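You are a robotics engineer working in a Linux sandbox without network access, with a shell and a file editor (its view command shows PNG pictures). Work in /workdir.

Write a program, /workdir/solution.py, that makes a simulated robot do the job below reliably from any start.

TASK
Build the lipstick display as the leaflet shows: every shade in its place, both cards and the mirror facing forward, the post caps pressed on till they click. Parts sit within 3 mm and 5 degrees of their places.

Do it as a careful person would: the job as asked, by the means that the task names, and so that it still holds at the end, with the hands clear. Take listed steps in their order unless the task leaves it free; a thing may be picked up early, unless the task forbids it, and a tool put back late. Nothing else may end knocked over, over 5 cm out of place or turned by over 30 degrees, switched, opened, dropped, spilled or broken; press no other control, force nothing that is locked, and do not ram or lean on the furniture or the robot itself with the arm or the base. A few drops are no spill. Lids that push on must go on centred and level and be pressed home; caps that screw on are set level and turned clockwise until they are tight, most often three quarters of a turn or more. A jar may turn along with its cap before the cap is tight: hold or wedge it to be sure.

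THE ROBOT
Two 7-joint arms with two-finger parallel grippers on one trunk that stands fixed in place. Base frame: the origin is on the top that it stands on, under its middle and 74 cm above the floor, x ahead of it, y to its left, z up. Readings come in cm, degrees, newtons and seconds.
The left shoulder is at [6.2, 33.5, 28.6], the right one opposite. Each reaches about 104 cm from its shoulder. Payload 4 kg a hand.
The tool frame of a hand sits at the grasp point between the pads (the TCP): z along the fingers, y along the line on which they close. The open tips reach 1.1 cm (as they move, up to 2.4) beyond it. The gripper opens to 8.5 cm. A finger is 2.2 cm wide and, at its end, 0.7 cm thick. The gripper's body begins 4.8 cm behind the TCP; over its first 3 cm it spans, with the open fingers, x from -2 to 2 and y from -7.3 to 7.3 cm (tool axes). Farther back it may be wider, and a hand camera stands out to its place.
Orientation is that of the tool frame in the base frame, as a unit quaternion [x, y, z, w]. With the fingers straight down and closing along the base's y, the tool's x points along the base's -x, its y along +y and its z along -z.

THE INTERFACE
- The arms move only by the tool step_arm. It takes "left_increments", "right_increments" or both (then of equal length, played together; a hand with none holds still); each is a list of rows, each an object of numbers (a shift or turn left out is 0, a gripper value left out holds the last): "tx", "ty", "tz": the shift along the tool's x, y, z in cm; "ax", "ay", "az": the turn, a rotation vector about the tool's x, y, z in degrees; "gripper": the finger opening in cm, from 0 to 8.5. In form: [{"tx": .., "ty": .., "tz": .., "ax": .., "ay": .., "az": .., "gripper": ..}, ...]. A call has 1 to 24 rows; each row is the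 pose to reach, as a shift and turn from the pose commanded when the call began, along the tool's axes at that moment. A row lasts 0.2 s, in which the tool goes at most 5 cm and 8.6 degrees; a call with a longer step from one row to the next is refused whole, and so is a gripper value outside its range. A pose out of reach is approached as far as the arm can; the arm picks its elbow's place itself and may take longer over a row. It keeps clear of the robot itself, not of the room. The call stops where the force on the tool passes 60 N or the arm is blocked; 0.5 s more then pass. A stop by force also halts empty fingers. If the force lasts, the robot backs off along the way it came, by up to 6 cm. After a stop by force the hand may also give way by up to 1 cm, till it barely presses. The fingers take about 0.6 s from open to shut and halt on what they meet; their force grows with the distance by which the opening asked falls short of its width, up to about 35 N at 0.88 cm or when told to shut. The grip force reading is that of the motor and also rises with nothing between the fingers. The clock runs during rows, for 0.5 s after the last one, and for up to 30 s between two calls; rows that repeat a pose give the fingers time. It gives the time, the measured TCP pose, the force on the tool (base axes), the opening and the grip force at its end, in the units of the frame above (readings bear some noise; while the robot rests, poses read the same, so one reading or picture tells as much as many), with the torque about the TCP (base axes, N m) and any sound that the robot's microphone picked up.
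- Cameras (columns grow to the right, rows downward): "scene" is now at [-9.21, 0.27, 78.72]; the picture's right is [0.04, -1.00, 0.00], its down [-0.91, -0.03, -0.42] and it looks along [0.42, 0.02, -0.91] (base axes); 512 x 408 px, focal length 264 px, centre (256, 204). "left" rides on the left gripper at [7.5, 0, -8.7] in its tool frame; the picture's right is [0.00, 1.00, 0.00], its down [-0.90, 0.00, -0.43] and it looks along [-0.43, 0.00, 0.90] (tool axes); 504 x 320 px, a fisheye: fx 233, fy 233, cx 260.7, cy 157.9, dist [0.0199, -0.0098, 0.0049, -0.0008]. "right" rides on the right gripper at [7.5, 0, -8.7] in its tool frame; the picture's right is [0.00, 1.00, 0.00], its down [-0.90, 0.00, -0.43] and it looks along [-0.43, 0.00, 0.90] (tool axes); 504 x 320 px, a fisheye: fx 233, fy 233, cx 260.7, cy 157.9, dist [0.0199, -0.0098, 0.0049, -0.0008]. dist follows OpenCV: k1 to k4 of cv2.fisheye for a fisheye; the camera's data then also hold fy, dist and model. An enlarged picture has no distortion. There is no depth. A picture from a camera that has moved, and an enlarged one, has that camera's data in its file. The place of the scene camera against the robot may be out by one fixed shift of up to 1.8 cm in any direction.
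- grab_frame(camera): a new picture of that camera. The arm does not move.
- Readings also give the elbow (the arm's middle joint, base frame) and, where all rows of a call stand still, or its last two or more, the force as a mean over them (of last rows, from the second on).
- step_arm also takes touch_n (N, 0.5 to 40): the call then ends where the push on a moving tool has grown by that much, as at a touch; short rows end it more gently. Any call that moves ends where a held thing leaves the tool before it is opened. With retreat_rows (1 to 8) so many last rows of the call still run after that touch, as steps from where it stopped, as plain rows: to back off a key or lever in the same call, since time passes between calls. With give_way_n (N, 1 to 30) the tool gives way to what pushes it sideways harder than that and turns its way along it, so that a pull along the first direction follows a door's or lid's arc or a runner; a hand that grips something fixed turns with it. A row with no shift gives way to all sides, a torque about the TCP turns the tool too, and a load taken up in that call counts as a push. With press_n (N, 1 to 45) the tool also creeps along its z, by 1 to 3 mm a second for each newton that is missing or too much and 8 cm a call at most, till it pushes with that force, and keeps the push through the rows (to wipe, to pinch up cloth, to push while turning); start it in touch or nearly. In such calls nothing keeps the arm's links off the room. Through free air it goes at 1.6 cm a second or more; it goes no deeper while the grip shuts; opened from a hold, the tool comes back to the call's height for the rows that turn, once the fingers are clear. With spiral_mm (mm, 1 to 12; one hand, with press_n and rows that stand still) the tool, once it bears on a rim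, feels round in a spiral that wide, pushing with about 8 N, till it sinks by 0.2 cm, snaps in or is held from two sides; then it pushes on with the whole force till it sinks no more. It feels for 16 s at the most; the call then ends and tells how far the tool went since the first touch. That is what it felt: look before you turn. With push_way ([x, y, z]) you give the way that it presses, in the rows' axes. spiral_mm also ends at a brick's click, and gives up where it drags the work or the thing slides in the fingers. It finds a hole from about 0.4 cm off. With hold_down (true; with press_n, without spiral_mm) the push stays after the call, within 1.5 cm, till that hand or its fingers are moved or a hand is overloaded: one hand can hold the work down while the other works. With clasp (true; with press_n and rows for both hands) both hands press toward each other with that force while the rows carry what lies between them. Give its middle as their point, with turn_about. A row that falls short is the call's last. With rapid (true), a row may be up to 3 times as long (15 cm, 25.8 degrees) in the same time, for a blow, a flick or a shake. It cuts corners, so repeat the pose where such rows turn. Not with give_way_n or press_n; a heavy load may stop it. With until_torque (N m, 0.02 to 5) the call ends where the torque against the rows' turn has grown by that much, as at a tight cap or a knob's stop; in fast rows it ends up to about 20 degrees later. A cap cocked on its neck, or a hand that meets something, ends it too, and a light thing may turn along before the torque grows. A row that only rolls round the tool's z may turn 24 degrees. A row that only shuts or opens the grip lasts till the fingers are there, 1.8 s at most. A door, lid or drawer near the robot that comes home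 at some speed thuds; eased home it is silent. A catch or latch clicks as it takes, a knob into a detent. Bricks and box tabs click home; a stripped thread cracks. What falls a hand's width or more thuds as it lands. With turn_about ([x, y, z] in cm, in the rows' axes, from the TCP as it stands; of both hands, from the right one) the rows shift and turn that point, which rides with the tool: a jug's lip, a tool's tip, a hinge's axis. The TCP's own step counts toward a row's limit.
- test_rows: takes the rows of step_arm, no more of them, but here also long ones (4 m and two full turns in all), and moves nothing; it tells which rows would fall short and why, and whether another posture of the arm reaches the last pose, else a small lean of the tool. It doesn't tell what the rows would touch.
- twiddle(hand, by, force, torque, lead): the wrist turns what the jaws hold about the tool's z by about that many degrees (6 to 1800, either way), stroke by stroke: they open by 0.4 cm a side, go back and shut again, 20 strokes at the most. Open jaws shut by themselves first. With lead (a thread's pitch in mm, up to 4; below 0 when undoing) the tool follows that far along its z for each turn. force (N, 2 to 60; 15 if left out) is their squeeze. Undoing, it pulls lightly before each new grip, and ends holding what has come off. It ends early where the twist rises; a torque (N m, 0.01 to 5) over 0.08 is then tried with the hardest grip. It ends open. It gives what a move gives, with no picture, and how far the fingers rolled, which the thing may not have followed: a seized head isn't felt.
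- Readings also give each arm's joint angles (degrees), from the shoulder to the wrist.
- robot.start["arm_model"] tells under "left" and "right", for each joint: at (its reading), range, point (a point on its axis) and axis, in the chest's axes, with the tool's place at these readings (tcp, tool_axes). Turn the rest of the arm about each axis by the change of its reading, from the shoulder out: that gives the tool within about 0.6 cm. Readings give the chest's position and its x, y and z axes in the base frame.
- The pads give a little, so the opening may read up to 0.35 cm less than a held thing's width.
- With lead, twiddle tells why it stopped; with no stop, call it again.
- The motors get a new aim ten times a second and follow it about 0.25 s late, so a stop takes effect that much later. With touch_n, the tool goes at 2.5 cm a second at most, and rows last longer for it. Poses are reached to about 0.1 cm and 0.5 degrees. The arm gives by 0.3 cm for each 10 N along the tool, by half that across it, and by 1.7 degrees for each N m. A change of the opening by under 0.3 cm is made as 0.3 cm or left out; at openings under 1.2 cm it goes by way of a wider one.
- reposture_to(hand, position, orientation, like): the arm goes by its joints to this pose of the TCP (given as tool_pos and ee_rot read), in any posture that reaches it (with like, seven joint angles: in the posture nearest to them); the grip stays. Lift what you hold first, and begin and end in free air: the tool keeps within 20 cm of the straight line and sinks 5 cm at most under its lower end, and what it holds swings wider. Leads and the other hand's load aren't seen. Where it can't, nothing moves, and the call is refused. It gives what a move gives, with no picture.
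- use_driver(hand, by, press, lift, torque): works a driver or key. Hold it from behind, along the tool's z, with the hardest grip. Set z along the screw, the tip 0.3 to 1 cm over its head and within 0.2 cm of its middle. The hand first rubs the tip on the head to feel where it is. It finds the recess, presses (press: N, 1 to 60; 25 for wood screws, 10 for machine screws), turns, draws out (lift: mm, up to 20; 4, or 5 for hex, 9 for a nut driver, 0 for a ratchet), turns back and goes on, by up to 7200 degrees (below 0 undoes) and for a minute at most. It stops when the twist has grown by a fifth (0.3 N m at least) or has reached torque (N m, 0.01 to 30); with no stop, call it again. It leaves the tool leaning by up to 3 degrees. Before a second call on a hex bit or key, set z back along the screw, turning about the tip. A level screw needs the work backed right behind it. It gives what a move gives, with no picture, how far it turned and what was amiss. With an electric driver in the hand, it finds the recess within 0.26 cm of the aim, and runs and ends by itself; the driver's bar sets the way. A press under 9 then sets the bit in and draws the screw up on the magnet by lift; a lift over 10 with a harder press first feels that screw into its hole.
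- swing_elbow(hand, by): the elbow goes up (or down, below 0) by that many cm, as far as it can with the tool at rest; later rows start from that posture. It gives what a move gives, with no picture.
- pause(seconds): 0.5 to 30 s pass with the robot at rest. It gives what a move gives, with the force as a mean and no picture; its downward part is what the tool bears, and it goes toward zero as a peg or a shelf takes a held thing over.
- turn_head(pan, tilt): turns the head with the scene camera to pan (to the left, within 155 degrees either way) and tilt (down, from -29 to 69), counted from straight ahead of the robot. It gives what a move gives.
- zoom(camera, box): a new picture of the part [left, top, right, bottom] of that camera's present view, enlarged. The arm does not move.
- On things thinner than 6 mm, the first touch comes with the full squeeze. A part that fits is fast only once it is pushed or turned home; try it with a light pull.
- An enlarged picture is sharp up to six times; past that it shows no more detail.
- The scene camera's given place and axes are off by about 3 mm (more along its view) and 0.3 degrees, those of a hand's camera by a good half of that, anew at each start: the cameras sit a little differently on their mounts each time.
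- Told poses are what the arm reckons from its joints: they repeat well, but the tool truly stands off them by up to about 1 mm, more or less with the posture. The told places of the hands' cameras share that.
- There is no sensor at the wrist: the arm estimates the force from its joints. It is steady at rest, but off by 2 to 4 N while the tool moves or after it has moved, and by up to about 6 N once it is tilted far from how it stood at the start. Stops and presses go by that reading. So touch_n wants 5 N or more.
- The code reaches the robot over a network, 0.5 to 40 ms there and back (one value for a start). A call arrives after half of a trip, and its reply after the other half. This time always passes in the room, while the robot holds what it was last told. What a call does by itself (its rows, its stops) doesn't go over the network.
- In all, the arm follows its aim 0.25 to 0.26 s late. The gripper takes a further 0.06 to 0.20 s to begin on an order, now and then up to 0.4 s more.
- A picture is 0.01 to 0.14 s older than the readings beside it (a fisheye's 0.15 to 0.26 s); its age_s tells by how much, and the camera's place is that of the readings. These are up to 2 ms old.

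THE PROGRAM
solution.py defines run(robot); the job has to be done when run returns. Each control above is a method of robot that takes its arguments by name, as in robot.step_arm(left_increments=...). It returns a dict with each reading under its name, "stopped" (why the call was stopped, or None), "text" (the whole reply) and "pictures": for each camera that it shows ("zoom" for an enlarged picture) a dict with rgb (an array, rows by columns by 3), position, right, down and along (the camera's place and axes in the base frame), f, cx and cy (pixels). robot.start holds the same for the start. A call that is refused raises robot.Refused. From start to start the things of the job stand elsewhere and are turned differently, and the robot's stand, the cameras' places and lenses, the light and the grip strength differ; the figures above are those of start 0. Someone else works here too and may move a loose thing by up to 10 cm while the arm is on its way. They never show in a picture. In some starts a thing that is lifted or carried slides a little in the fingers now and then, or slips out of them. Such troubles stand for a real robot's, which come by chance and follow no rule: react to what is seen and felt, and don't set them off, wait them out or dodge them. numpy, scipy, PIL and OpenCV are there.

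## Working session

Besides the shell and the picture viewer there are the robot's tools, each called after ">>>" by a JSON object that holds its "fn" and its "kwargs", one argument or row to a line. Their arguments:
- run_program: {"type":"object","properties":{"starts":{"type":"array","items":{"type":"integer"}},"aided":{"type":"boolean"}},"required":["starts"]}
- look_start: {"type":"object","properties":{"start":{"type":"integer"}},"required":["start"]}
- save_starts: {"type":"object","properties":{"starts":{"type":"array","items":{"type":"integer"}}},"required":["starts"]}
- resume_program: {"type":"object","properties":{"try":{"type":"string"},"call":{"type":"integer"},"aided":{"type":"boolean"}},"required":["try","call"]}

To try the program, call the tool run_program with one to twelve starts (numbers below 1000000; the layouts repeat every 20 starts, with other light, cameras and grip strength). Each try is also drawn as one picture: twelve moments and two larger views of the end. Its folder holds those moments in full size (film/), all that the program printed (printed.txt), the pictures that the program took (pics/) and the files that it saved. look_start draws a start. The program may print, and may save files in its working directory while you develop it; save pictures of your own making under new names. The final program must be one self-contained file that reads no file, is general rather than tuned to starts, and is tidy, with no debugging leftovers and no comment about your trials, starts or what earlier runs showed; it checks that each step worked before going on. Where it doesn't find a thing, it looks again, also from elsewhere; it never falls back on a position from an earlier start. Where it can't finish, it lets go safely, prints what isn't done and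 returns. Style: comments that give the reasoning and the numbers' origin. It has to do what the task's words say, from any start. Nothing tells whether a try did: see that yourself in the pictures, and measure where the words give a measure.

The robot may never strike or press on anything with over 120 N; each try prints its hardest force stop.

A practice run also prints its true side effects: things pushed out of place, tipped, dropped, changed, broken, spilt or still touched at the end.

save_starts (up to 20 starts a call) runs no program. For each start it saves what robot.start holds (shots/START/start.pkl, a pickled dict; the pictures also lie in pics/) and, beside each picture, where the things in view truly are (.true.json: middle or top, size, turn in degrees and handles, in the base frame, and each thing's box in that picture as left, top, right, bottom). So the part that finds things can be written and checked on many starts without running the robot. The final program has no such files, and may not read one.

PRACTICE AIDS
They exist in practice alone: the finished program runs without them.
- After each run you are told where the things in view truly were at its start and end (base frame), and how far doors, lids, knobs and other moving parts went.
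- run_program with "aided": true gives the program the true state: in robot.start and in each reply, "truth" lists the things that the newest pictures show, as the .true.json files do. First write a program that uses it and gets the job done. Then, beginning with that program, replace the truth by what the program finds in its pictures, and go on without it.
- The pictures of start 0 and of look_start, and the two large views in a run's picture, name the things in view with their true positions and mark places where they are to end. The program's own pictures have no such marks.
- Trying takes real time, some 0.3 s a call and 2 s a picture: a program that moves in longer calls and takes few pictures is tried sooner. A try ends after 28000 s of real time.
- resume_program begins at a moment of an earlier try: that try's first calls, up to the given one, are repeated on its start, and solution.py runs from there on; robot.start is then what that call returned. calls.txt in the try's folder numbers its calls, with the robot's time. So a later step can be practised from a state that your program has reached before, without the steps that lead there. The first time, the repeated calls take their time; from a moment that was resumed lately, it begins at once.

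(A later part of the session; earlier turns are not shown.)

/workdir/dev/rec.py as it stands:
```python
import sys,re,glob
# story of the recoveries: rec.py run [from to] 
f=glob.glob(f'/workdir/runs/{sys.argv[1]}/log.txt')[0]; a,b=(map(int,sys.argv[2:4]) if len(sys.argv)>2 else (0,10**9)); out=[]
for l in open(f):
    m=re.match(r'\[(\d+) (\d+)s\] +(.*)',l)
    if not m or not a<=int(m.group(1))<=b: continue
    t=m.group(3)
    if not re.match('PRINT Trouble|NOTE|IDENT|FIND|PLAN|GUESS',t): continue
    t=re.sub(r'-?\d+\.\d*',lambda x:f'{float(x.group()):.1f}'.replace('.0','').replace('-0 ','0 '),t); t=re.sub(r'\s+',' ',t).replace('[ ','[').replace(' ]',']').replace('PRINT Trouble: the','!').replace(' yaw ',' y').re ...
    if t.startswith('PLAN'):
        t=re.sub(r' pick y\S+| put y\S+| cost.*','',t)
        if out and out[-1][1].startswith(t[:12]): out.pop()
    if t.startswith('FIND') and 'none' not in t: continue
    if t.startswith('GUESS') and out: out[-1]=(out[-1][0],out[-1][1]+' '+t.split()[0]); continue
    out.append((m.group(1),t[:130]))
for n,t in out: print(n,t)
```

```bash
cd /workdir && python3 dev/rec.py 026_start5 0 1700 | head -50; echo; python3 dev/rec.py 026_start2 0 3477 | grep -v -E "slipped|NOTE" | cut -c1-125 | awk '!/IDENT.*False$/' | head -50
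```

```text
243 PLAN post [42.2 59.9 0.5] y-0.1 t0 -> left to [39 30 1] 0 lean 0
265 NOTE dropped post [44 50 19.5] y-0.1 t0.5
265 ! post has slipped out of the fingers.
296 IDENT#0 post 3 [44.4 50 0] y1.8 t0.5 -> False GUESS#0
321 IDENT#1 post 3 [52.3 59.5 1] y-55.4 t90 -> [52.2 59.6 0.9] y124.6 t89.3 gap [-0.1 0 -0] t90 y-145
321 PLAN post [42.2 53.9 0.5] y-0.1 t0 -> left to [39 7 1] 0 lean 0
343 NOTE dropped post [48 31.1 14.6] y-86.4 t0.8
343 ! post has slipped out of the fingers.
374 IDENT#2 post 3 [48.2 31.1 0] y-82.9 t0.8 -> False GUESS#1
399 IDENT#3 post 3 [49.9 43.4 0] y33.4 t0 -> False
424 IDENT#4 post 3 [45.8 47.4 2.3] y-141.8 t0 -> False
449 IDENT#5 post 3 [49 45.7 0] y-135.4 t0 -> False
607 IDENT#6 post 3 [47.9 33 0] y-76.5 t0 -> [47.9 33.1 0] y-78.1 t0 gap [-0.1 0 0.1] t0 y-167
607 PLAN post [52.2 59.6 0.9] y124.6 t89.3 -> left to [27 -5 0] 0 lean 60
670 IDENT#7 post 3 [27 -4.9 0] y58.8 t0 -> [27.1 -4.7 0] y-120.2 t0 gap [-0.1 0 0.1] t0 y150
670 PLAN post [27.1 -4.7 0] y-120.2 t0 -> left to [39 30 1] 0 lean 10
711 PLAN post [47.9 33.1 0] y-78.1 t0 -> left to [39 7 1] 0 lean 10
751 PLAN header card [46.5 51.4 0.5] y-0.1 t0 -> left to [39 19 10] 0 lean 0
799 PLAN post cap [50.2 18.8 0] y-0 t0 -> left to [39 30 17] 0 lean 0
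824 NOTE dropped post cap [48.2 21.6 16.1] y150.1 t0.4
824 ! post cap has slipped out of the fingers.
855 IDENT#8 post cap 3 [48.1 21.8 0] y150.1 t0.4 -> False GUESS#2
879 IDENT#9 post cap 3 [51.9 14.7 0.1] y-0 t0 -> [52.6 14 1.3] y117.7 t92.1 
1017 PLAN post cap [52.6 14 1.3] y117.7 t92.1 -> left to [18 -10 1] 90 lean 90
1054 ! post cap does not rest where it was let go.
1086 IDENT#10 post cap 3 [18 -10.3 1.2] y-179.5 t90 -> [18 -10.3 1.1] y-179 t95 
1086 PLAN post cap [6.4 48.6 0] y-0 t0 -> left to [39 7 17] 0 lean 20
1115 NOTE dropped post cap [31.9 45.7 19.2] y-179.8 t0.5
1115 ! post cap has slipped out of the fingers.
1146 IDENT#11 post cap 3 [32.4 45.5 0] y-179.8 t0.5 -> False GUESS#3
1171 IDENT#12 post cap 3 [12.2 47.1 0.1] y-0 t0 -> False
1198 IDENT#13 post cap 3 [40 33.7 2.7] y-0 t0 -> False
1224 IDENT#14 post cap 3 [26.4 45.5 0.1] y-0 t0 -> [27.9 43.7 1] y130 t90 
1224 PRINT Trouble: no arm can bring the post cap to its place.
1261 PLAN gloss riser [12.1 10 0] y89.7 t0 -> right to [34 19 2] 9 lean 0
1306 PLAN pink gloss [46.3 -4.6 0] y17.8 t0 -> left to [34 25 3] 0 lean 0
1336 NOTE dropped pink gloss [45.8 2.5 19.1] y15.4 t0.4
1336 ! pink gloss has slipped out of the fingers.
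1366 IDENT#15 pink gloss 3 [45.8 2.7 0] y13 t0.4 -> False GUESS#4
1391 IDENT#16 pink gloss 3 [46.9 -1.7 0.9] y-71.8 t90 -> [46.9 -1.7 1] y-72.1 t92.7 gap [-0.1 0 0.1] t90 y-72
1391 PLAN red gloss [36.5 -8.5 0] y-17.6 t0 -> left to [34 17 3] 0 lean 0
1412 NOTE dropped red gloss [37.7 -1.6 20] y-12.4 t0.5
1412 ! red gloss has slipped out of the fingers.
1442 IDENT#17 red gloss 3 [37.6 -1.6 0] y-14.1 t0.5 -> False GUESS#5
1467 IDENT#18 red gloss 3 [34.8 -6.6 0.9] y177.1 t90 -> [34.8 -6.6 1] y177 t91.2 gap [-0.1 0.1 0.1] t90 y-93
1547 PLAN pink gloss [17.2 -5 0] y-179.3 t0 -> left to [34 25 3] 0 lean 10
1562 ! left arm was stopped: stopped in row 3 (left hand): the force on the tool passed its limit at 65 N (the readings are from after 
1572 PLAN red gloss [34.8 -6.6 1] y177 t91.2 -> right to [29 -2 1] 90 lean 90
1581 ! red gloss is no longer where it was.
1614 IDENT#19 red gloss 3 [34.9 -7 1] y176.4 t91.2 -> False GUESS#6

272 PLAN post [37.1 35 0.5] y0.1 t0 -> left to [34 5 1] 0 lean 0
324 IDENT#0 post 3 [39.6 25.6 0] y1.4 t0.4 -> False GUESS#0
556 IDENT#4 post 3 [63.1 38.1 1] y131.8 t90 -> [63.1 38.1 1.1] y131.8 t90.4 gap [-0.1 0.1 -0] t90 y42
556 PLAN post [37.1 29 0.5] y0.1 t0 -> left to [34 -18 1] 0 lean 0
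608 IDENT#5 post 3 [43.2 7.5 0] y-90.7 t0.6 -> False GUESS#1
633 IDENT#6 post 3 [43.9 4.8 1] y-14.7 t90 -> [43.8 4.8 0.8] y165.3 t89 gap [-0.1 -0 0] t90 y-105
633 PLAN post [63.1 38.1 1.1] y131.8 t90.4 -> left to [12 0 0] 0 lean 60
696 IDENT#7 post 3 [12 -0 0] y-150 t0 -> [12.1 0 0] y-149.5 t0 gap [-0.1 0.1 0.1] t0 y120
696 PLAN post [12.1 0 0] y-149.5 t0 -> right to [34 5 1] 0 lean 0
745 PLAN post [43.8 4.8 0.8] y165.3 t89 -> right to [5 21 1] 90 lean 70
746 PRINT Trouble: no arm can bring the post to its place.
746 PLAN gloss riser [26 20.4 0] y0.2 t0 -> right to [29 -6 2] 9 lean 0
782 PLAN pink gloss [26.3 -46.6 0] y5 t0 -> right to [29 -0 3] 0 lean 0
834 IDENT#8 pink gloss 3 [29.9 -43.8 0] y5.2 t0.4 -> False GUESS#2
858 IDENT#9 pink gloss 3 [28.1 -45.4 0] y4.4 t0 -> [28.1 -45.4 0] y3.7 t0 gap [0 0.1 0] t0 y-86
858 PLAN red gloss [32.1 -30.2 0] y11.4 t0 -> right to [29 -8 3] 0 lean 0
912 IDENT#10 red gloss 3 [33 -17.9 0] y5.6 t0.5 -> False GUESS#3
937 IDENT#11 red gloss 3 [33.1 -21.4 2.6] y6.5 t0 -> [33.1 -21.4 2.6] y5.9 t0 gap [-0.1 0 0] t0 y-83
937 PLAN pink gloss [28.1 -45.4 0] y3.7 t0 -> right to [29 -0 3] 0 lean 10
978 PLAN red gloss [33.1 -21.4 2.6] y5.9 t0 -> right to [29 -8 3] 0 lean 10
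1016 PLAN mirror [37.1 19.5 0.5] y0.1 t0 -> right to [28 -19 1] 0 lean 0
1069 IDENT#12 mirror 3 [37.7 8.9 0] y-2.7 t0.5 -> False GUESS#4
1347 FIND mirror none [([37.7, 11.5, 6.1], 0)]
1347 ! mirror is nowhere to be seen.
1347 PLAN wand pot [14.1 -13.3 0] y-0 t0 -> left to [28 7 1] 0 lean 0
1407 IDENT#19 wand pot 3 [19.7 -8.9 0] y109.4 t0.4 -> False GUESS#5
1433 IDENT#20 wand pot 3 [11.1 -2.6 1.8] y124 t90 -> [11 -2.6 1.9] y124 t90.8 gap [-0 0 0] t90 y34
1464 IDENT#21 mirror 3 [37.8 8.8 0] y0 t0.5 -> False GUESS#6
1739 FIND mirror none [([37.7, 11.5, 6.1], 0)]
1739 ! mirror is nowhere to be seen.
1739 PRINT Trouble: no arm can bring the wand pot to its place.
1739 PLAN red lip [3.8 -12.1 0] y-0 t0 -> left to [24 3 1] 0 lean 0
1801 IDENT#28 red lip 3 [16.2 -6 0] y104.7 t0.4 -> False GUESS#7
1950 FIND red lip none [([13.1, -61.3, -73], 90)]
1950 ! red lip is nowhere to be seen.
1950 PLAN purple lip [25.1 -31 0] y-0 t0 -> right to [24 -8 1] 0 lean 10
2003 IDENT#30 purple lip 3 [27.2 -26.1 0] y-176 t0.5 -> False GUESS#8
2028 IDENT#31 purple lip 3 [38.5 -32.6 1] y-166.4 t90 -> [31.5 -34.3 1] y13.9 t90.8 gap [-0.1 0 0.1] t90 y104
2059 IDENT#32 red lip 3 [16 -6 0] y104.7 t0.4 -> False GUESS#9
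2190 FIND red lip none [([13.1, -61.3, -73], 90)]
2190 ! red lip is nowhere to be seen.
2190 PRINT Trouble: no arm can bring the purple lip to its place.
2241 PLAN post [43.8 4.8 0.8] y165.3 t89 -> right to [24 -45 1] 90 lean 90
2242 PRINT Trouble: no arm can bring the post to its place.
2290 PLAN post [43.8 4.8 0.8] y165.3 t89 -> right to [24 -45 1] 90 lean 90
2291 PRINT Trouble: no arm can bring the post to its place.
2323 IDENT#33 mirror 3 [37.8 8.8 0] y0.1 t0.5 -> False GUESS#10
2603 FIND mirror none [([37.7, 11.5, 6.1], 0)]
2603 ! mirror is nowhere to be seen.
2603 PRINT Trouble: no arm can bring the wand pot to its place.
```

```bash
cd /workdir && python3 dev/rec.py 026_start8 | grep -v -E "slipped" | cut -c1-125 | awk '!/IDENT.*False$/' | head -80
```

```text
275 PLAN post [41.9 39.9 0.5] y0 t0 -> left to [39 10 1] 0 lean 0
297 NOTE dropped post [43.9 30.3 19.6] y0.2 t0.6
327 IDENT#0 post 3 [43.5 30.4 0] y-0.7 t0.6 -> False GUESS#0
377 IDENT#2 post 3 [59 38.9 1] y-132 t90 -> [58.4 38.5 1] y-40.8 t80.9 gap [0 0.1 -0.1] t82 y-43
377 PLAN post [41.9 33.9 0.5] y0 t0 -> left to [39 -13 1] 0 lean 0
399 NOTE dropped post [47.6 12.5 13.7] y-90.2 t0.7
430 IDENT#3 post 3 [47.8 12.6 0] y-88.1 t0.7 -> False GUESS#1
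454 IDENT#4 post 3 [47.5 14.7 0] y-81.8 t0 -> [47.5 14.7 0] y-81.3 t0 gap [0.1 0.1 0.1] t0 y-172
454 PRINT Trouble: no arm can bring the post to its place.
454 PLAN post [47.5 14.7 0] y-81.3 t0 -> left to [39 -13 1] 0 lean 10
493 PLAN gloss riser [57.2 22.6 0] y24.5 t0 -> left to [34 -1 2] 9 lean 0
529 PLAN pink gloss [31.2 -25.5 0] y-17.7 t0 -> right to [34 5 3] 0 lean 0
557 NOTE dropped pink gloss [33.9 -20.8 18.8] y-15.4 t0.4
589 IDENT#5 pink gloss 3 [33.6 -21.2 0] y-16.4 t0.4 -> False GUESS#2
614 IDENT#6 pink gloss 3 [29.5 -23.5 0.9] y-144.2 t90 -> [29.4 -23.5 1.1] y-144.1 t91.1 gap [0.1 0.1 -0] t90 y-54
614 PLAN red gloss [35.1 -22.6 0] y6.5 t0 -> right to [34 -3 3] 0 lean 0
636 NOTE dropped red gloss [36.3 -13.4 18.9] y2 t0.4
667 IDENT#7 red gloss 3 [36.3 -13.4 0] y0.6 t0.4 -> False GUESS#3
692 IDENT#8 red gloss 3 [35.8 -19.2 0.9] y-171.9 t90 -> [35.8 -19.2 0.9] y-171.7 t90.9 gap [0.1 0.1 0.1] t90 y-172
770 PLAN pink gloss [17.1 0.1 0] y179.5 t0 -> left to [34 5 3] 0 lean 0
809 PLAN red gloss [35.8 -19.2 0.9] y-171.7 t90.9 -> left to [17 0 0] 0 lean 60
863 IDENT#9 red gloss 3 [35.9 -19.5 0.9] y-172.5 t90.9 -> False GUESS#4
889 IDENT#10 red gloss 3 [37.9 -18.2 0.9] y-176.1 t90 -> [37.9 -18.2 1] y-175.2 t92.6 gap [0.1 0.1 0.2] t90 y-86
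889 PLAN mirror [41.9 24.4 0.5] y0 t0 -> left to [33 -14 1] 0 lean 0
911 NOTE dropped mirror [43 16.2 11.6] y0.1 t0.7
941 IDENT#11 mirror 3 [42.7 16.3 0] y-0.7 t0.7 -> False GUESS#5
966 IDENT#12 mirror 3 [41.5 6.1 0.4] y156.6 t90 -> [41.4 6.2 3.1] y155.4 t103.1 gap [0.2 0.1 0] t103 y66
966 PLAN wand pot [58.2 39.9 0] y-0 t0 -> left to [33 12 1] 0 lean 0
974 ! wand pot is no longer where it was.
1007 IDENT#13 wand pot 3 [58.5 40.1 0] y-0 t0 -> False GUESS#6
1032 IDENT#14 wand pot 3 [58.3 40.9 0] y-0 t0 -> [58.4 40.9 0] y-0 t0 gap [0.1 0.1 0] t0 y15
1077 PLAN mirror [17 4.8 0] y151.1 t0 -> right to [33 -14 1] 0 lean 0
1116 PLAN wand pot [58.4 40.9 0] y-0 t0 -> left to [33 12 1] 0 lean 0
1144 NOTE dropped wand pot [53.2 28 9.6] y176.3 t0.5
1175 IDENT#15 wand pot 3 [53 27.9 0] y176.3 t0.5 -> False GUESS#7
1200 IDENT#16 wand pot 3 [67 29.6 1.8] y170.2 t90 -> [67 29.6 1.7] y170.1 t88.9 gap [1.4 -0.1 0] t90 y80
1200 PLAN red lip [15.6 -36.1 0] y-0 t0 -> right to [29 8 1] 0 lean 30
1228 NOTE dropped red lip [25.7 -22.5 9.8] y-142.5 t0.5
1261 IDENT#17 red lip 3 [25.6 -23 0] y-142.5 t0.5 -> False GUESS#8
1286 IDENT#18 red lip 3 [24.4 -25.1 1] y-70.4 t90 -> [24.4 -25 1.1] y-70.6 t90.7 gap [0.1 0.1 -0.1] t90 y19
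1318 IDENT#19 orange gloss 3 [28.4 -33.5 0] y15.9 t0 -> False GUESS#9
1342 IDENT#20 orange gloss 3 [26.6 -44.5 0.9] y-4.6 t90 -> [26.5 -44.5 0.7] y-4.7 t86.6 gap [0.1 0 0.1] t90 y-95
1342 PLAN purple lip [34 -47.3 0] y-0 t0 -> right to [29 -3 1] 0 lean 0
1364 NOTE dropped purple lip [39.4 -35.5 19.6] y176.1 t0.9
1394 IDENT#21 purple lip 3 [38.8 -35 0] y176.1 t0.9 -> False GUESS#10
1627 IDENT#25 purple lip 3 [40.2 -29.2 1] y-101 t90 -> [40.3 -29.2 0.9] y-102.3 t90.3 gap [0.2 0 0.1] t90 y168
1697 PLAN red lip [17 -4.9 0] y-90 t0 -> left to [29 8 1] 0 lean 0
1788 PLAN purple lip [17.1 0 0] y-30 t0 -> left to [29 -3 1] 0 lean 0
1835 PLAN post [58.4 38.5 1] y-40.8 t80.9 -> left to [17 -3 1] 90 lean 120
1856 ! fingers closed to 2.4 cm, not on the post.
1889 IDENT#26 post 3 [58.3 38.5 1] y-41.1 t80.9 -> [58.4 38.4 1] y48.8 t82.3 gap [0 0.1 0.1] t81 y-42
1889 PLAN post [58.4 38.4 1] y48.8 t82.3 -> left to [17 -3 1] 90 lean 120
1925 PLAN post [17 -3.3 1] y-90.2 t90 -> right to [17 0 0] 0 lean 60
1996 IDENT#27 post 3 [17 -0.1 0] y150.1 t0 -> [17 -0.1 0] y150.9 t0 gap [0 0.1 0.1] t0 y60
1996 PLAN post [17 -0.1 0] y150.9 t0 -> left to [39 10 1] 0 lean 0
2045 PLAN header card [46.2 31.4 0.5] y0 t0 -> left to [39 -1 10] 0 lean 0
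2093 PLAN post cap [9.1 23.1 0] y-0 t0 -> left to [39 10 17] 0 lean 30
2119 NOTE dropped post cap [16.5 14.8 13.2] y89.6 t0.4
2150 IDENT#28 post cap 3 [16.4 14.6 0] y89.6 t0.4 -> False GUESS#11
2408 FIND post cap none []
2408 ! post cap is nowhere to be seen.
2439 IDENT#34 post cap 3 [16.3 14.8 0] y89.6 t0.4 -> False GUESS#12
2697 FIND post cap none []
2697 ! post cap is nowhere to be seen.
2697 PLAN post cap [8.4 9.4 0] y-0 t0 -> right to [39 -13 17] 0 lean 0
2731 NOTE dropped post cap [15.2 8.3 11] y-77.4 t0.6
2763 IDENT#40 post cap 3 [14.8 8.1 0] y-77.4 t0.6 -> False GUESS#13
2995 FIND post cap none []
2995 ! post cap is nowhere to be seen.
3026 IDENT#45 post cap 3 [14.9 8.2 0] y-77.4 t0.6 -> False GUESS#14
3260 FIND post cap none []
3260 ! post cap is nowhere to be seen.
3260 PRINT Trouble: no arm can bring the red gloss to its place.
3260 PRINT Trouble: no arm can bring the red gloss to its place.
3260 PLAN wand pot [67 29.6 1.7] y170.1 t88.9 -> left to [19 -3 2] 90 lean 90
3306 ! wand pot does not rest where it was let go.
3337 IDENT#50 wand pot 3 [18.3 -3 1.8] y120.6 t90 -> [18.4 -3.1 1.8] y120.4 t88.4 gap [0.8 -1 -0.1] t90 y31
3337 PLAN wand pot [18.4 -3.1 1.8] y120.4 t88.4 -> right to [17 0 0] 0 lean 45
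3380 ! wand pot does not rest where it was let go.
3413 IDENT#51 wand pot 3 [17.1 -0 0] y-120 t0 -> False GUESS#15
```

```bash
cd /workdir; ls; wc -l src/*.py dev/*.py; cat src/a_head.py src/b_view.py src/c_arm.py
```

```text
__pycache__
dev
pics
runs
shots
solution.py
src
start0
tmp
   107 src/a_head.py
    77 src/b_view.py
   189 src/c_arm.py
   103 src/d_shapes.py
   288 src/e_parts.py
   123 src/f_fit.py
    86 src/g_search.py
   134 src/h_plan.py
   333 src/i_scene.py
   243 src/j_handler.py
   131 src/k_job.py
     9 dev/bad1.py
    19 dev/bad2.py
    93 dev/base.py
    44 dev/bundle.py
    57 dev/cal1.py
    14 dev/card1.py
     1 dev/cfg.py
    10 dev/col1.py
    27 dev/col2.py
    35 dev/collect.py
    14 dev/det1.py
    14 dev/det2.py
    27 dev/det3.py
    59 dev/dry.py
    29 dev/dry2.py
     9 dev/ed.py
    41 dev/exp_drop.py
    19 dev/exp_post.py
    30 dev/exp_slip.py
    14 dev/fk.py
    15 dev/gaps.py
    22 dev/inject.py
    14 dev/leaf1.py
    13 dev/ly1.py
    19 dev/ly2.py
    25 dev/ly3.py
    22 dev/ly4.py
     7 dev/ly5.py
    21 dev/ly6.py
    30 dev/ly7.py
    17 dev/meas1.py
    42 dev/meas2.py
    34 dev/meas3.py
    39 dev/measure_run.py
    14 dev/mont.py
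    16 dev/rec.py
    11 dev/slips.py
   109 dev/spy.py
    17 dev/sum.py
    43 dev/sv.py
     8 dev/t1.py
    30 dev/t2.py
    21 dev/t3.py
    14 dev/t4.py
    31 dev/t_plan.py
    26 dev/tools.py
    20 dev/v1.py
    14 dev/vf.py
  3073 total
"""Builds the lipstick display in the order of its leaflet.

Lengths are in cm, angles in degrees, forces in newtons; places are in the robot's base frame unless said otherwise.
"""
import itertools
from dataclasses import dataclass
from functools import cached_property, lru_cache, partial

import cv2
import numpy as np
from scipy.optimize import least_squares, linear_sum_assignment
from scipy.spatial.transform import Rotation

UP = np.array([0.0, 0.0, 1.0])


class Trouble(Exception):
    """A step did not work; the text says what was seen or felt."""


class Lost(Trouble):
    """A thing is not where it should be; the haunts are poses at or near which it may have come to rest."""

    def __init__(self, text, *haunts):
        super().__init__(text)
        self.haunts = haunts


# ---------------------------------------------------------------------------------------------------------------------
# Poses, as 4 x 4 matrices
# ---------------------------------------------------------------------------------------------------------------------

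def pose(place=(0, 0, 0), axes=None):
    result = np.eye(4)
    result[:3, 3] = place
    if axes is not None:
        result[:3, :3] = axes
    return result


def shift(x=0.0, y=0.0, z=0.0):
    return pose((x, y, z))


def turn(x=0.0, y=0.0, z=0.0):
    """The turn by the rotation vector (x, y, z)."""
    return pose(axes=cv2.Rodrigues(np.radians([float(x), float(y), float(z)]))[0])


def turn_of(frame):
    return Rotation.from_matrix(frame[:3, :3]).as_rotvec(degrees=True)


def inverse(frame):
    return pose(-frame[:3, :3].T @ frame[:3, 3], frame[:3, :3].T)


def carry(frame, points):
    return np.asarray(points, float) @ frame[:3, :3].T + frame[:3, 3]


def yaw_of(frame):
    """The heading of a frame, told by its y axis: that one stays level when a hand pitches."""
    return np.degrees(np.arctan2(-frame[0, 1], frame[1, 1]))


def bearing_of(way):
    return np.degrees(np.arctan2(way[1], way[0]))


def tilt_of(frame):
    return np.degrees(np.arccos(np.clip(frame[2, 2], -1, 1)))


def wrap(angle, period=360.0):
    return (angle + period / 2) % period - period / 2


def norm(vectors):
    return np.sqrt(np.einsum("...i,...i", vectors, vectors))


def cross(a, b):
    """For two single vectors, this is ten times as quick as numpy's."""
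    return np.array([a[1] * b[2] - a[2] * b[1], a[2] * b[0] - a[0] * b[2], a[0] * b[1] - a[1] * b[0]])


def unit(vectors):
    return vectors / np.maximum(norm(vectors), 1e-9)[..., None]


def fingers_down(yaw=0.0, pitch=0.0):
    """A hand's turn. At yaw 0 its camera is on the robot's side; with pitch above 0 it leans to its camera's side."""
    return turn(z=yaw) @ turn(y=180 - pitch)


def rows_apart(start, end, step=4.0):
    """How many rows of step cm and 8 degrees lie between two poses; the robot takes up to 5 cm and 8.6 degrees."""
    return max(norm(end[:3, 3] - start[:3, 3]) / step, norm(turn_of(inverse(start) @ end)) / 8)


def between(start, end, share):
    """The pose that lies this share of the straight way from start to end."""
    result = start @ turn(*turn_of(inverse(start) @ end) * share)
    result[:3, 3] = start[:3, 3] + (end[:3, 3] - start[:3, 3]) * share
    return result



# ---------------------------------------------------------------------------------------------------------------------
# Pictures
# ---------------------------------------------------------------------------------------------------------------------

# The hand camera in the tool frame, from the robot's description; its axes are the picture's right, down and along.
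CAMERA_MOUNT = pose((7.5, 0, -8.7), np.array([[0, -0.9028, -0.43], [1, 0, 0], [0, -0.43, 0.9028]]))


def camera_pose(picture):
    """The camera's pose as a picture tells it, with the rounded axes made square again."""
    left, _, right = np.linalg.svd(np.array([picture["right"], picture["down"], picture["along"]], float).T)
    return pose(picture["position"], left @ right)


def fisheye_pixels(lens, points):
    """Where points, given in the camera's frame, lie in the plain picture of a hand camera."""
    aside = np.hypot(points[:, 0], points[:, 1]) + 1e-9
    angle = np.arctan2(aside, points[:, 2])
    radius = lens["f"] * angle * (1 + sum(k * angle ** (2 * i + 2) for i, k in enumerate(lens.get("dist", ()))))
    return points[:, :2] * (radius / aside)[:, None] + (lens["cx"], lens["cy"])


def sample(image, pixels):
    """The image's values at a table (rows by columns by 2) of pixels."""
    return cv2.remap(image, pixels.astype(np.float32), None, cv2.INTER_LINEAR, borderMode=cv2.BORDER_REPLICATE)


class View:
    """An enlarged picture (these have no distortion) with the poses of its camera and of the hand."""

    def __init__(self, picture, camera, hand, opening):
        self.rgb = np.asarray(picture["rgb"], np.uint8)
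        self.focal = picture["f"]
        # Pixel centres lie at half numbers in the camera's data and at whole ones in an array.
        self.middle = np.array([picture["cx"], picture["cy"]]) - 0.5
        self.camera, self.hand, self.opening = camera, hand, opening
        self.likenesses = {}

    @property
    def eye(self):
        return self.camera[:3, 3]

    @cached_property
    def smooth(self):
        """The picture with less grain, and with its dark parts stretched so that edges show on the black base."""
        return cv2.GaussianBlur(np.sqrt(self.rgb.astype(np.float32) + 5), (0, 0), 1.0)

    @cached_property
    def grain(self):
        """The slope from which on a change in the smooth picture is more likely an edge than grain or shade."""
        return 0.06 + 2 * np.median(norm(np.diff(self.smooth[::4], axis=1)))

    @cached_property
    def fingers(self):
        return placed(finger_solids(self.opening, 0.1), self.hand)

    @cached_property
    def weight(self):
        """How much each pixel counts: the steeper it looks down the more, and not at all where a finger is."""
        rays = np.dstack([*(np.indices(self.rgb.shape[:2])[::-1] - self.middle[:, None, None]) / self.focal,
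                          np.ones(self.rgb.shape[:2])])
        weight = np.clip(-unit(rays) @ self.camera[2, :3], 0, 1).astype(np.float32) ** 2
        for solid in self.fingers:
            corners = solid.skin(100)
            if carry(inverse(self.camera), corners)[:, 2].min() > 1:
                cv2.fillConvexPoly(weight, cv2.convexHull(self.pixels(corners).astype(np.int32)), 0)
        return weight

    def pixels(self, points, camera=None):
        camera = self.camera if camera is None else camera
        local = (np.asarray(points, float) - camera[:3, 3]) @ camera[:3, :3]
        return self.middle + self.focal * local[..., :2] / np.maximum(local[..., 2:], 1e-3)

    def holds(self, pixels, border=2):
        return np.all((pixels >= border) & (pixels < np.array(self.rgb.shape[1::-1]) - 1 - border), axis=-1)

# ---------------------------------------------------------------------------------------------------------------------
# An arm
# ---------------------------------------------------------------------------------------------------------------------

WIDE = 8.5
TOUCH = 6       # the force reading wanders by up to 4 N
ROW_KEYS = ("tx", "ty", "tz", "ax", "ay", "az")
ROWS_A_CALL = 24
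# Link lengths, from the joint axes in arm_model.
UPPER_ARM, FOREARM, WRIST_TO_TCP = 42.08, 31.43, 30.95
REACH = UPPER_ARM + FOREARM - 3.5       # nearer to straight, the elbow has to move fast
FOLDED = 24.3                           # from shoulder to wrist at the elbow's limit of 145 degrees


def wrist_of(hand):
    return hand[:3, 3] - WRIST_TO_TCP * hand[:3, 2]


class Arm:
    """Moves one hand by poses in the base frame and takes its pictures."""

    def __init__(self, robot, side):
        self.robot, self.side = robot, side
        self.lens = robot.start["pictures"][side]
        model = robot.start["arm_model"][side]
        self.shoulder = np.array(robot.start["chest position"]) + (*model["point"][0][:2], model["point"][1][2])
        self.sign = 1 if side == "left" else -1
        self.mount = CAMERA_MOUNT       # where the camera truly sits; calibrate() finds it
        self.offset = np.zeros(3)       # from the places that this arm tells to the frame that both arms share
        self.bias = np.zeros(3)         # from the told TCP to the TCP that the told camera place stands for
        self.clicks = 0                 # how many clicks were heard while it moved
        self.note(robot.start)
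        self.aim = self.pose            # the commanded pose: rows run along its axes

    def note(self, reply):
        self.reply = reply
        self.clicks += reply["text"].count("snap")
        self.told = pose(self.reading("tool_pos"), Rotation.from_quat(self.reading("ee_rot")).as_matrix())
        return reply

    def reading(self, name):
        return np.array(self.reply[f"{self.side}_{name}"], float)

    @property
    def pose(self):
        return shift(*self.offset + self.bias) @ self.told

    @property
    def width(self):
        return float(self.reading("grip_width"))

    def call(self, name, **arguments):
        try:
            return getattr(self.robot, name)(**arguments)
        except self.robot.Refused as refusal:
            raise Trouble(f"{name} was refused: {refusal}") from None

    def rest(self, seconds=0.5):
        return self.note(self.call("pause", seconds=seconds))

    def rows(self, poses, start, grip=None):
        """Rows that take the hand from start through the poses. They count from the commanded pose, so the small gap
        between that and the measured pose is made up for."""
        result, turned = [], np.zeros(3)
        for goal in poses:
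            short = turn_of(inverse(start) @ goal)      # past half a turn, the long way round is the one that is meant
            turned = min((short + laps * 360 * unit(short) for laps in (0, -1, 1)), key=lambda way: norm(way - turned))
            numbers = np.r_[self.aim[:3, :3].T @ (goal[:3, 3] - start[:3, 3]), turned]
            result.append(dict(zip(ROW_KEYS, map(float, numbers)), **({} if grip is None else {"gripper": grip})))
        return result

    def follow(self, way, step=4.0, grip=None, **options):
        """Runs straight from pose to pose in rows of at most step cm; returns why it ended early, or None."""
        start, poses = self.pose, []
        for last, goal in zip([start] + list(way), way):
            count = max(int(np.ceil(rows_apart(last, goal, step) - 1e-6)), 1)
            poses += [between(last, goal, (i + 1) / count) for i in range(count)]
        for first in range(0, len(poses), ROWS_A_CALL):
            batch = poses[first:first + ROWS_A_CALL]
            rows = self.rows(batch, start, grip)
            self.note(self.call("step_arm", **{f"{self.side}_increments": rows}, **options))
            self.aim = self.aim @ inverse(start) @ batch[-1]
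            if norm(turn_of(inverse(self.aim) @ self.pose)) > 1.0:      # twice what the arm's accuracy explains
                self.aim = self.pose
            if "out of reach" in self.reply["text"]:
                return "out of reach"
            if self.reply["stopped"]:
                return self.reply["stopped"]
            start = batch[-1]
        return None

    def touch(self, goal, step=0.1, force=TOUCH):
        """Goes toward the goal till it meets something; tells whether it did."""
        return "force" in (self.follow([goal], step=step, touch_n=force) or "")

    def squeeze(self, opening):
        self.follow([self.pose], grip=opening)

    def press(self, force, rows=8, **options):
        """Pushes straight down with this force for some rows of 0.2 s."""
        still = {f"{self.side}_increments": [{"tx": 0.0}] * rows}
        self.note(self.call("step_arm", **still, press_n=force, push_way=list(map(float, -UP @ self.aim[:3, :3])), **options))

    def reaches(self, way):
        """Whether the robot says that the hand can pass through these poses from where it stands."""
        way = [self.pose] + list(way)
        while len(way) > ROWS_A_CALL + 1:       # the poses that lie closest together are left out first
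            del way[1 + np.argmin([rows_apart(*pair) for pair in zip(way, way[2:])])]
        try:
            answer = self.call("test_rows", **{f"{self.side}_increments": self.rows(way[1:], way[0])})
        except Trouble:     # too many turns in all
            return False
        return "fall short" not in answer["text"]

    def raise_elbow(self):
        """With the upper arm upright, the first and third joint share an axis and drift apart in a swing. Past a
        quarter turn that would flip the shoulder, so it is undone early, which hardly moves the hand."""
        self.note(self.call("swing_elbow", hand=self.side, by=10))
        joints, hand = self.reading("joint angles"), self.pose
        if abs(joints[2]) > 30:
            if abs(joints[2]) > 90:     # to flip back, the hand swings wide
                self.follow([shift(z=np.clip(self.headroom(hand), 0, 25)) @ hand], step=2.5)
            first = -self.sign * bearing_of(wrist_of(hand) - self.shoulder)
            like = first, joints[1] * np.cos(np.radians(joints[2])), 0, joints[3], 0, joints[5], joints[6]
            self.note(self.call("reposture_to", hand=self.side, position=self.reading("tool_pos").tolist(),
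                                orientation=self.reading("ee_rot").tolist(), like=list(map(float, like))))
            self.aim = self.pose

    def headroom(self, hand):
        """How far the hand can rise from this pose before the arm is nearly straight."""
        to_wrist = wrist_of(hand) - self.shoulder
        return np.sqrt(max((REACH - 0.5) ** 2 - norm(to_wrist[:2]) ** 2, 0)) - to_wrist[2]

    def wrist_turn(self, hand):
        """How far the last joint stands from the middle of its range with the elbow up; None if out of reach."""
        to_wrist = wrist_of(hand) - self.shoulder
        reach = norm(to_wrist)
        # The first joint ends 5 degrees short of straight back, so the wrist has to keep 12 degrees from there.
        if not FOLDED + 0.5 < reach < REACH or norm(to_wrist[:2]) < 10 or abs(bearing_of(to_wrist)) > 168:
            return None
        along, aside = unit(to_wrist), unit(cross(UP, to_wrist))
        cosine = (UPPER_ARM ** 2 + reach ** 2 - FOREARM ** 2) / (2 * UPPER_ARM * reach)
        forearm = unit(to_wrist - UPPER_ARM * (cosine * along + np.sqrt(1 - cosine ** 2) * cross(along, aside)))
        hinge = cross(forearm, hand[:3, 2])
        # A wrist that is nearly straight has to spin for a small lean, and it bends by 117 degrees at the most.
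        if hinge @ aside < 0.15 or forearm @ hand[:3, 2] < np.cos(np.radians(110)):
            return None
        return np.degrees(np.arctan2(hinge @ hand[:3, 0], -hinge @ hand[:3, 1]))

    def swing(self, start, goal):
        """Poses that lead round the shoulder from start to goal and keep the first and last joint in range."""
        def polar(hand, wrist_turn):
            place, first_joint = hand[:3, 3] - self.shoulder, bearing_of(wrist_of(hand) - self.shoulder)
            bearing, yaw = first_joint, first_joint + 180 + wrist_turn
            bearing, yaw = bearing + wrap(bearing_of(place) - bearing), yaw + wrap(yaw_of(hand) - yaw)
            return np.r_[bearing, norm(place[:2]), hand[2, 3], yaw, turn_of(inverse(fingers_down(yaw)) @ hand)]

        here = norm(start[:2, 3] - self.pose[:2, 3]) < 1 and norm(turn_of(inverse(start) @ self.pose)) < 5
        first = polar(start, -self.sign * self.reading("joint angles")[6] if here else self.wrist_turn(start) or 0)
        change = polar(goal, self.wrist_turn(goal) or 0) - first
        length = norm([np.radians(change[0]) * (first[1] + max(change[1], 0)), change[1], change[2]])
        count = int(max(length / 3.8, norm(change[3:]) / 7.5)) + 1
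        return [shift(*self.shoulder[:2]) @ turn(z=bearing) @ shift(radius, 0, z) @ fingers_down(yaw - bearing) @ turn(*lean)
                for bearing, radius, z, yaw, *lean in first + np.outer(np.arange(1, count + 1) / count, change)]

    def look(self, points):
        """An enlarged picture that holds the points, as far as the camera sees them."""
        pixels = fisheye_pixels(self.lens, carry(inverse(self.pose @ self.mount), points))
        low, high = pixels.min(0), pixels.max(0)
        return self.zoom(*low, *high)

    def look_round(self):
        """Two enlarged pictures that together show what lies under and beside the camera."""
        return [self.zoom(80, 2, 272, 192), self.zoom(249, 2, 441, 192)]

    def zoom(self, *box):
        size = np.array(self.lens["rgb"].shape[1::-1])
        low, high = np.clip(box[:2], 0, size), np.clip(box[2:], 0, size)
        half = np.maximum(high - low, size[0] / 6) / 2      # more than six times shows no more detail
        middle = np.clip((low + high) / 2, half, size - half)
        box = [int(round(edge)) for edge in (*middle - half, *middle + half)]
        picture = self.call("zoom", camera=self.side, box=box)["pictures"]["zoom"]
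        # The camera's data have more digits than the tool's reading, so the hand's pose is taken from them.
        told = camera_pose(picture) @ inverse(CAMERA_MOUNT)
        self.bias = told[:3, 3] - self.told[:3, 3]
        self.told[:3, :3] = told[:3, :3]
        return View(picture, self.pose @ self.mount, self.pose, self.width)
```

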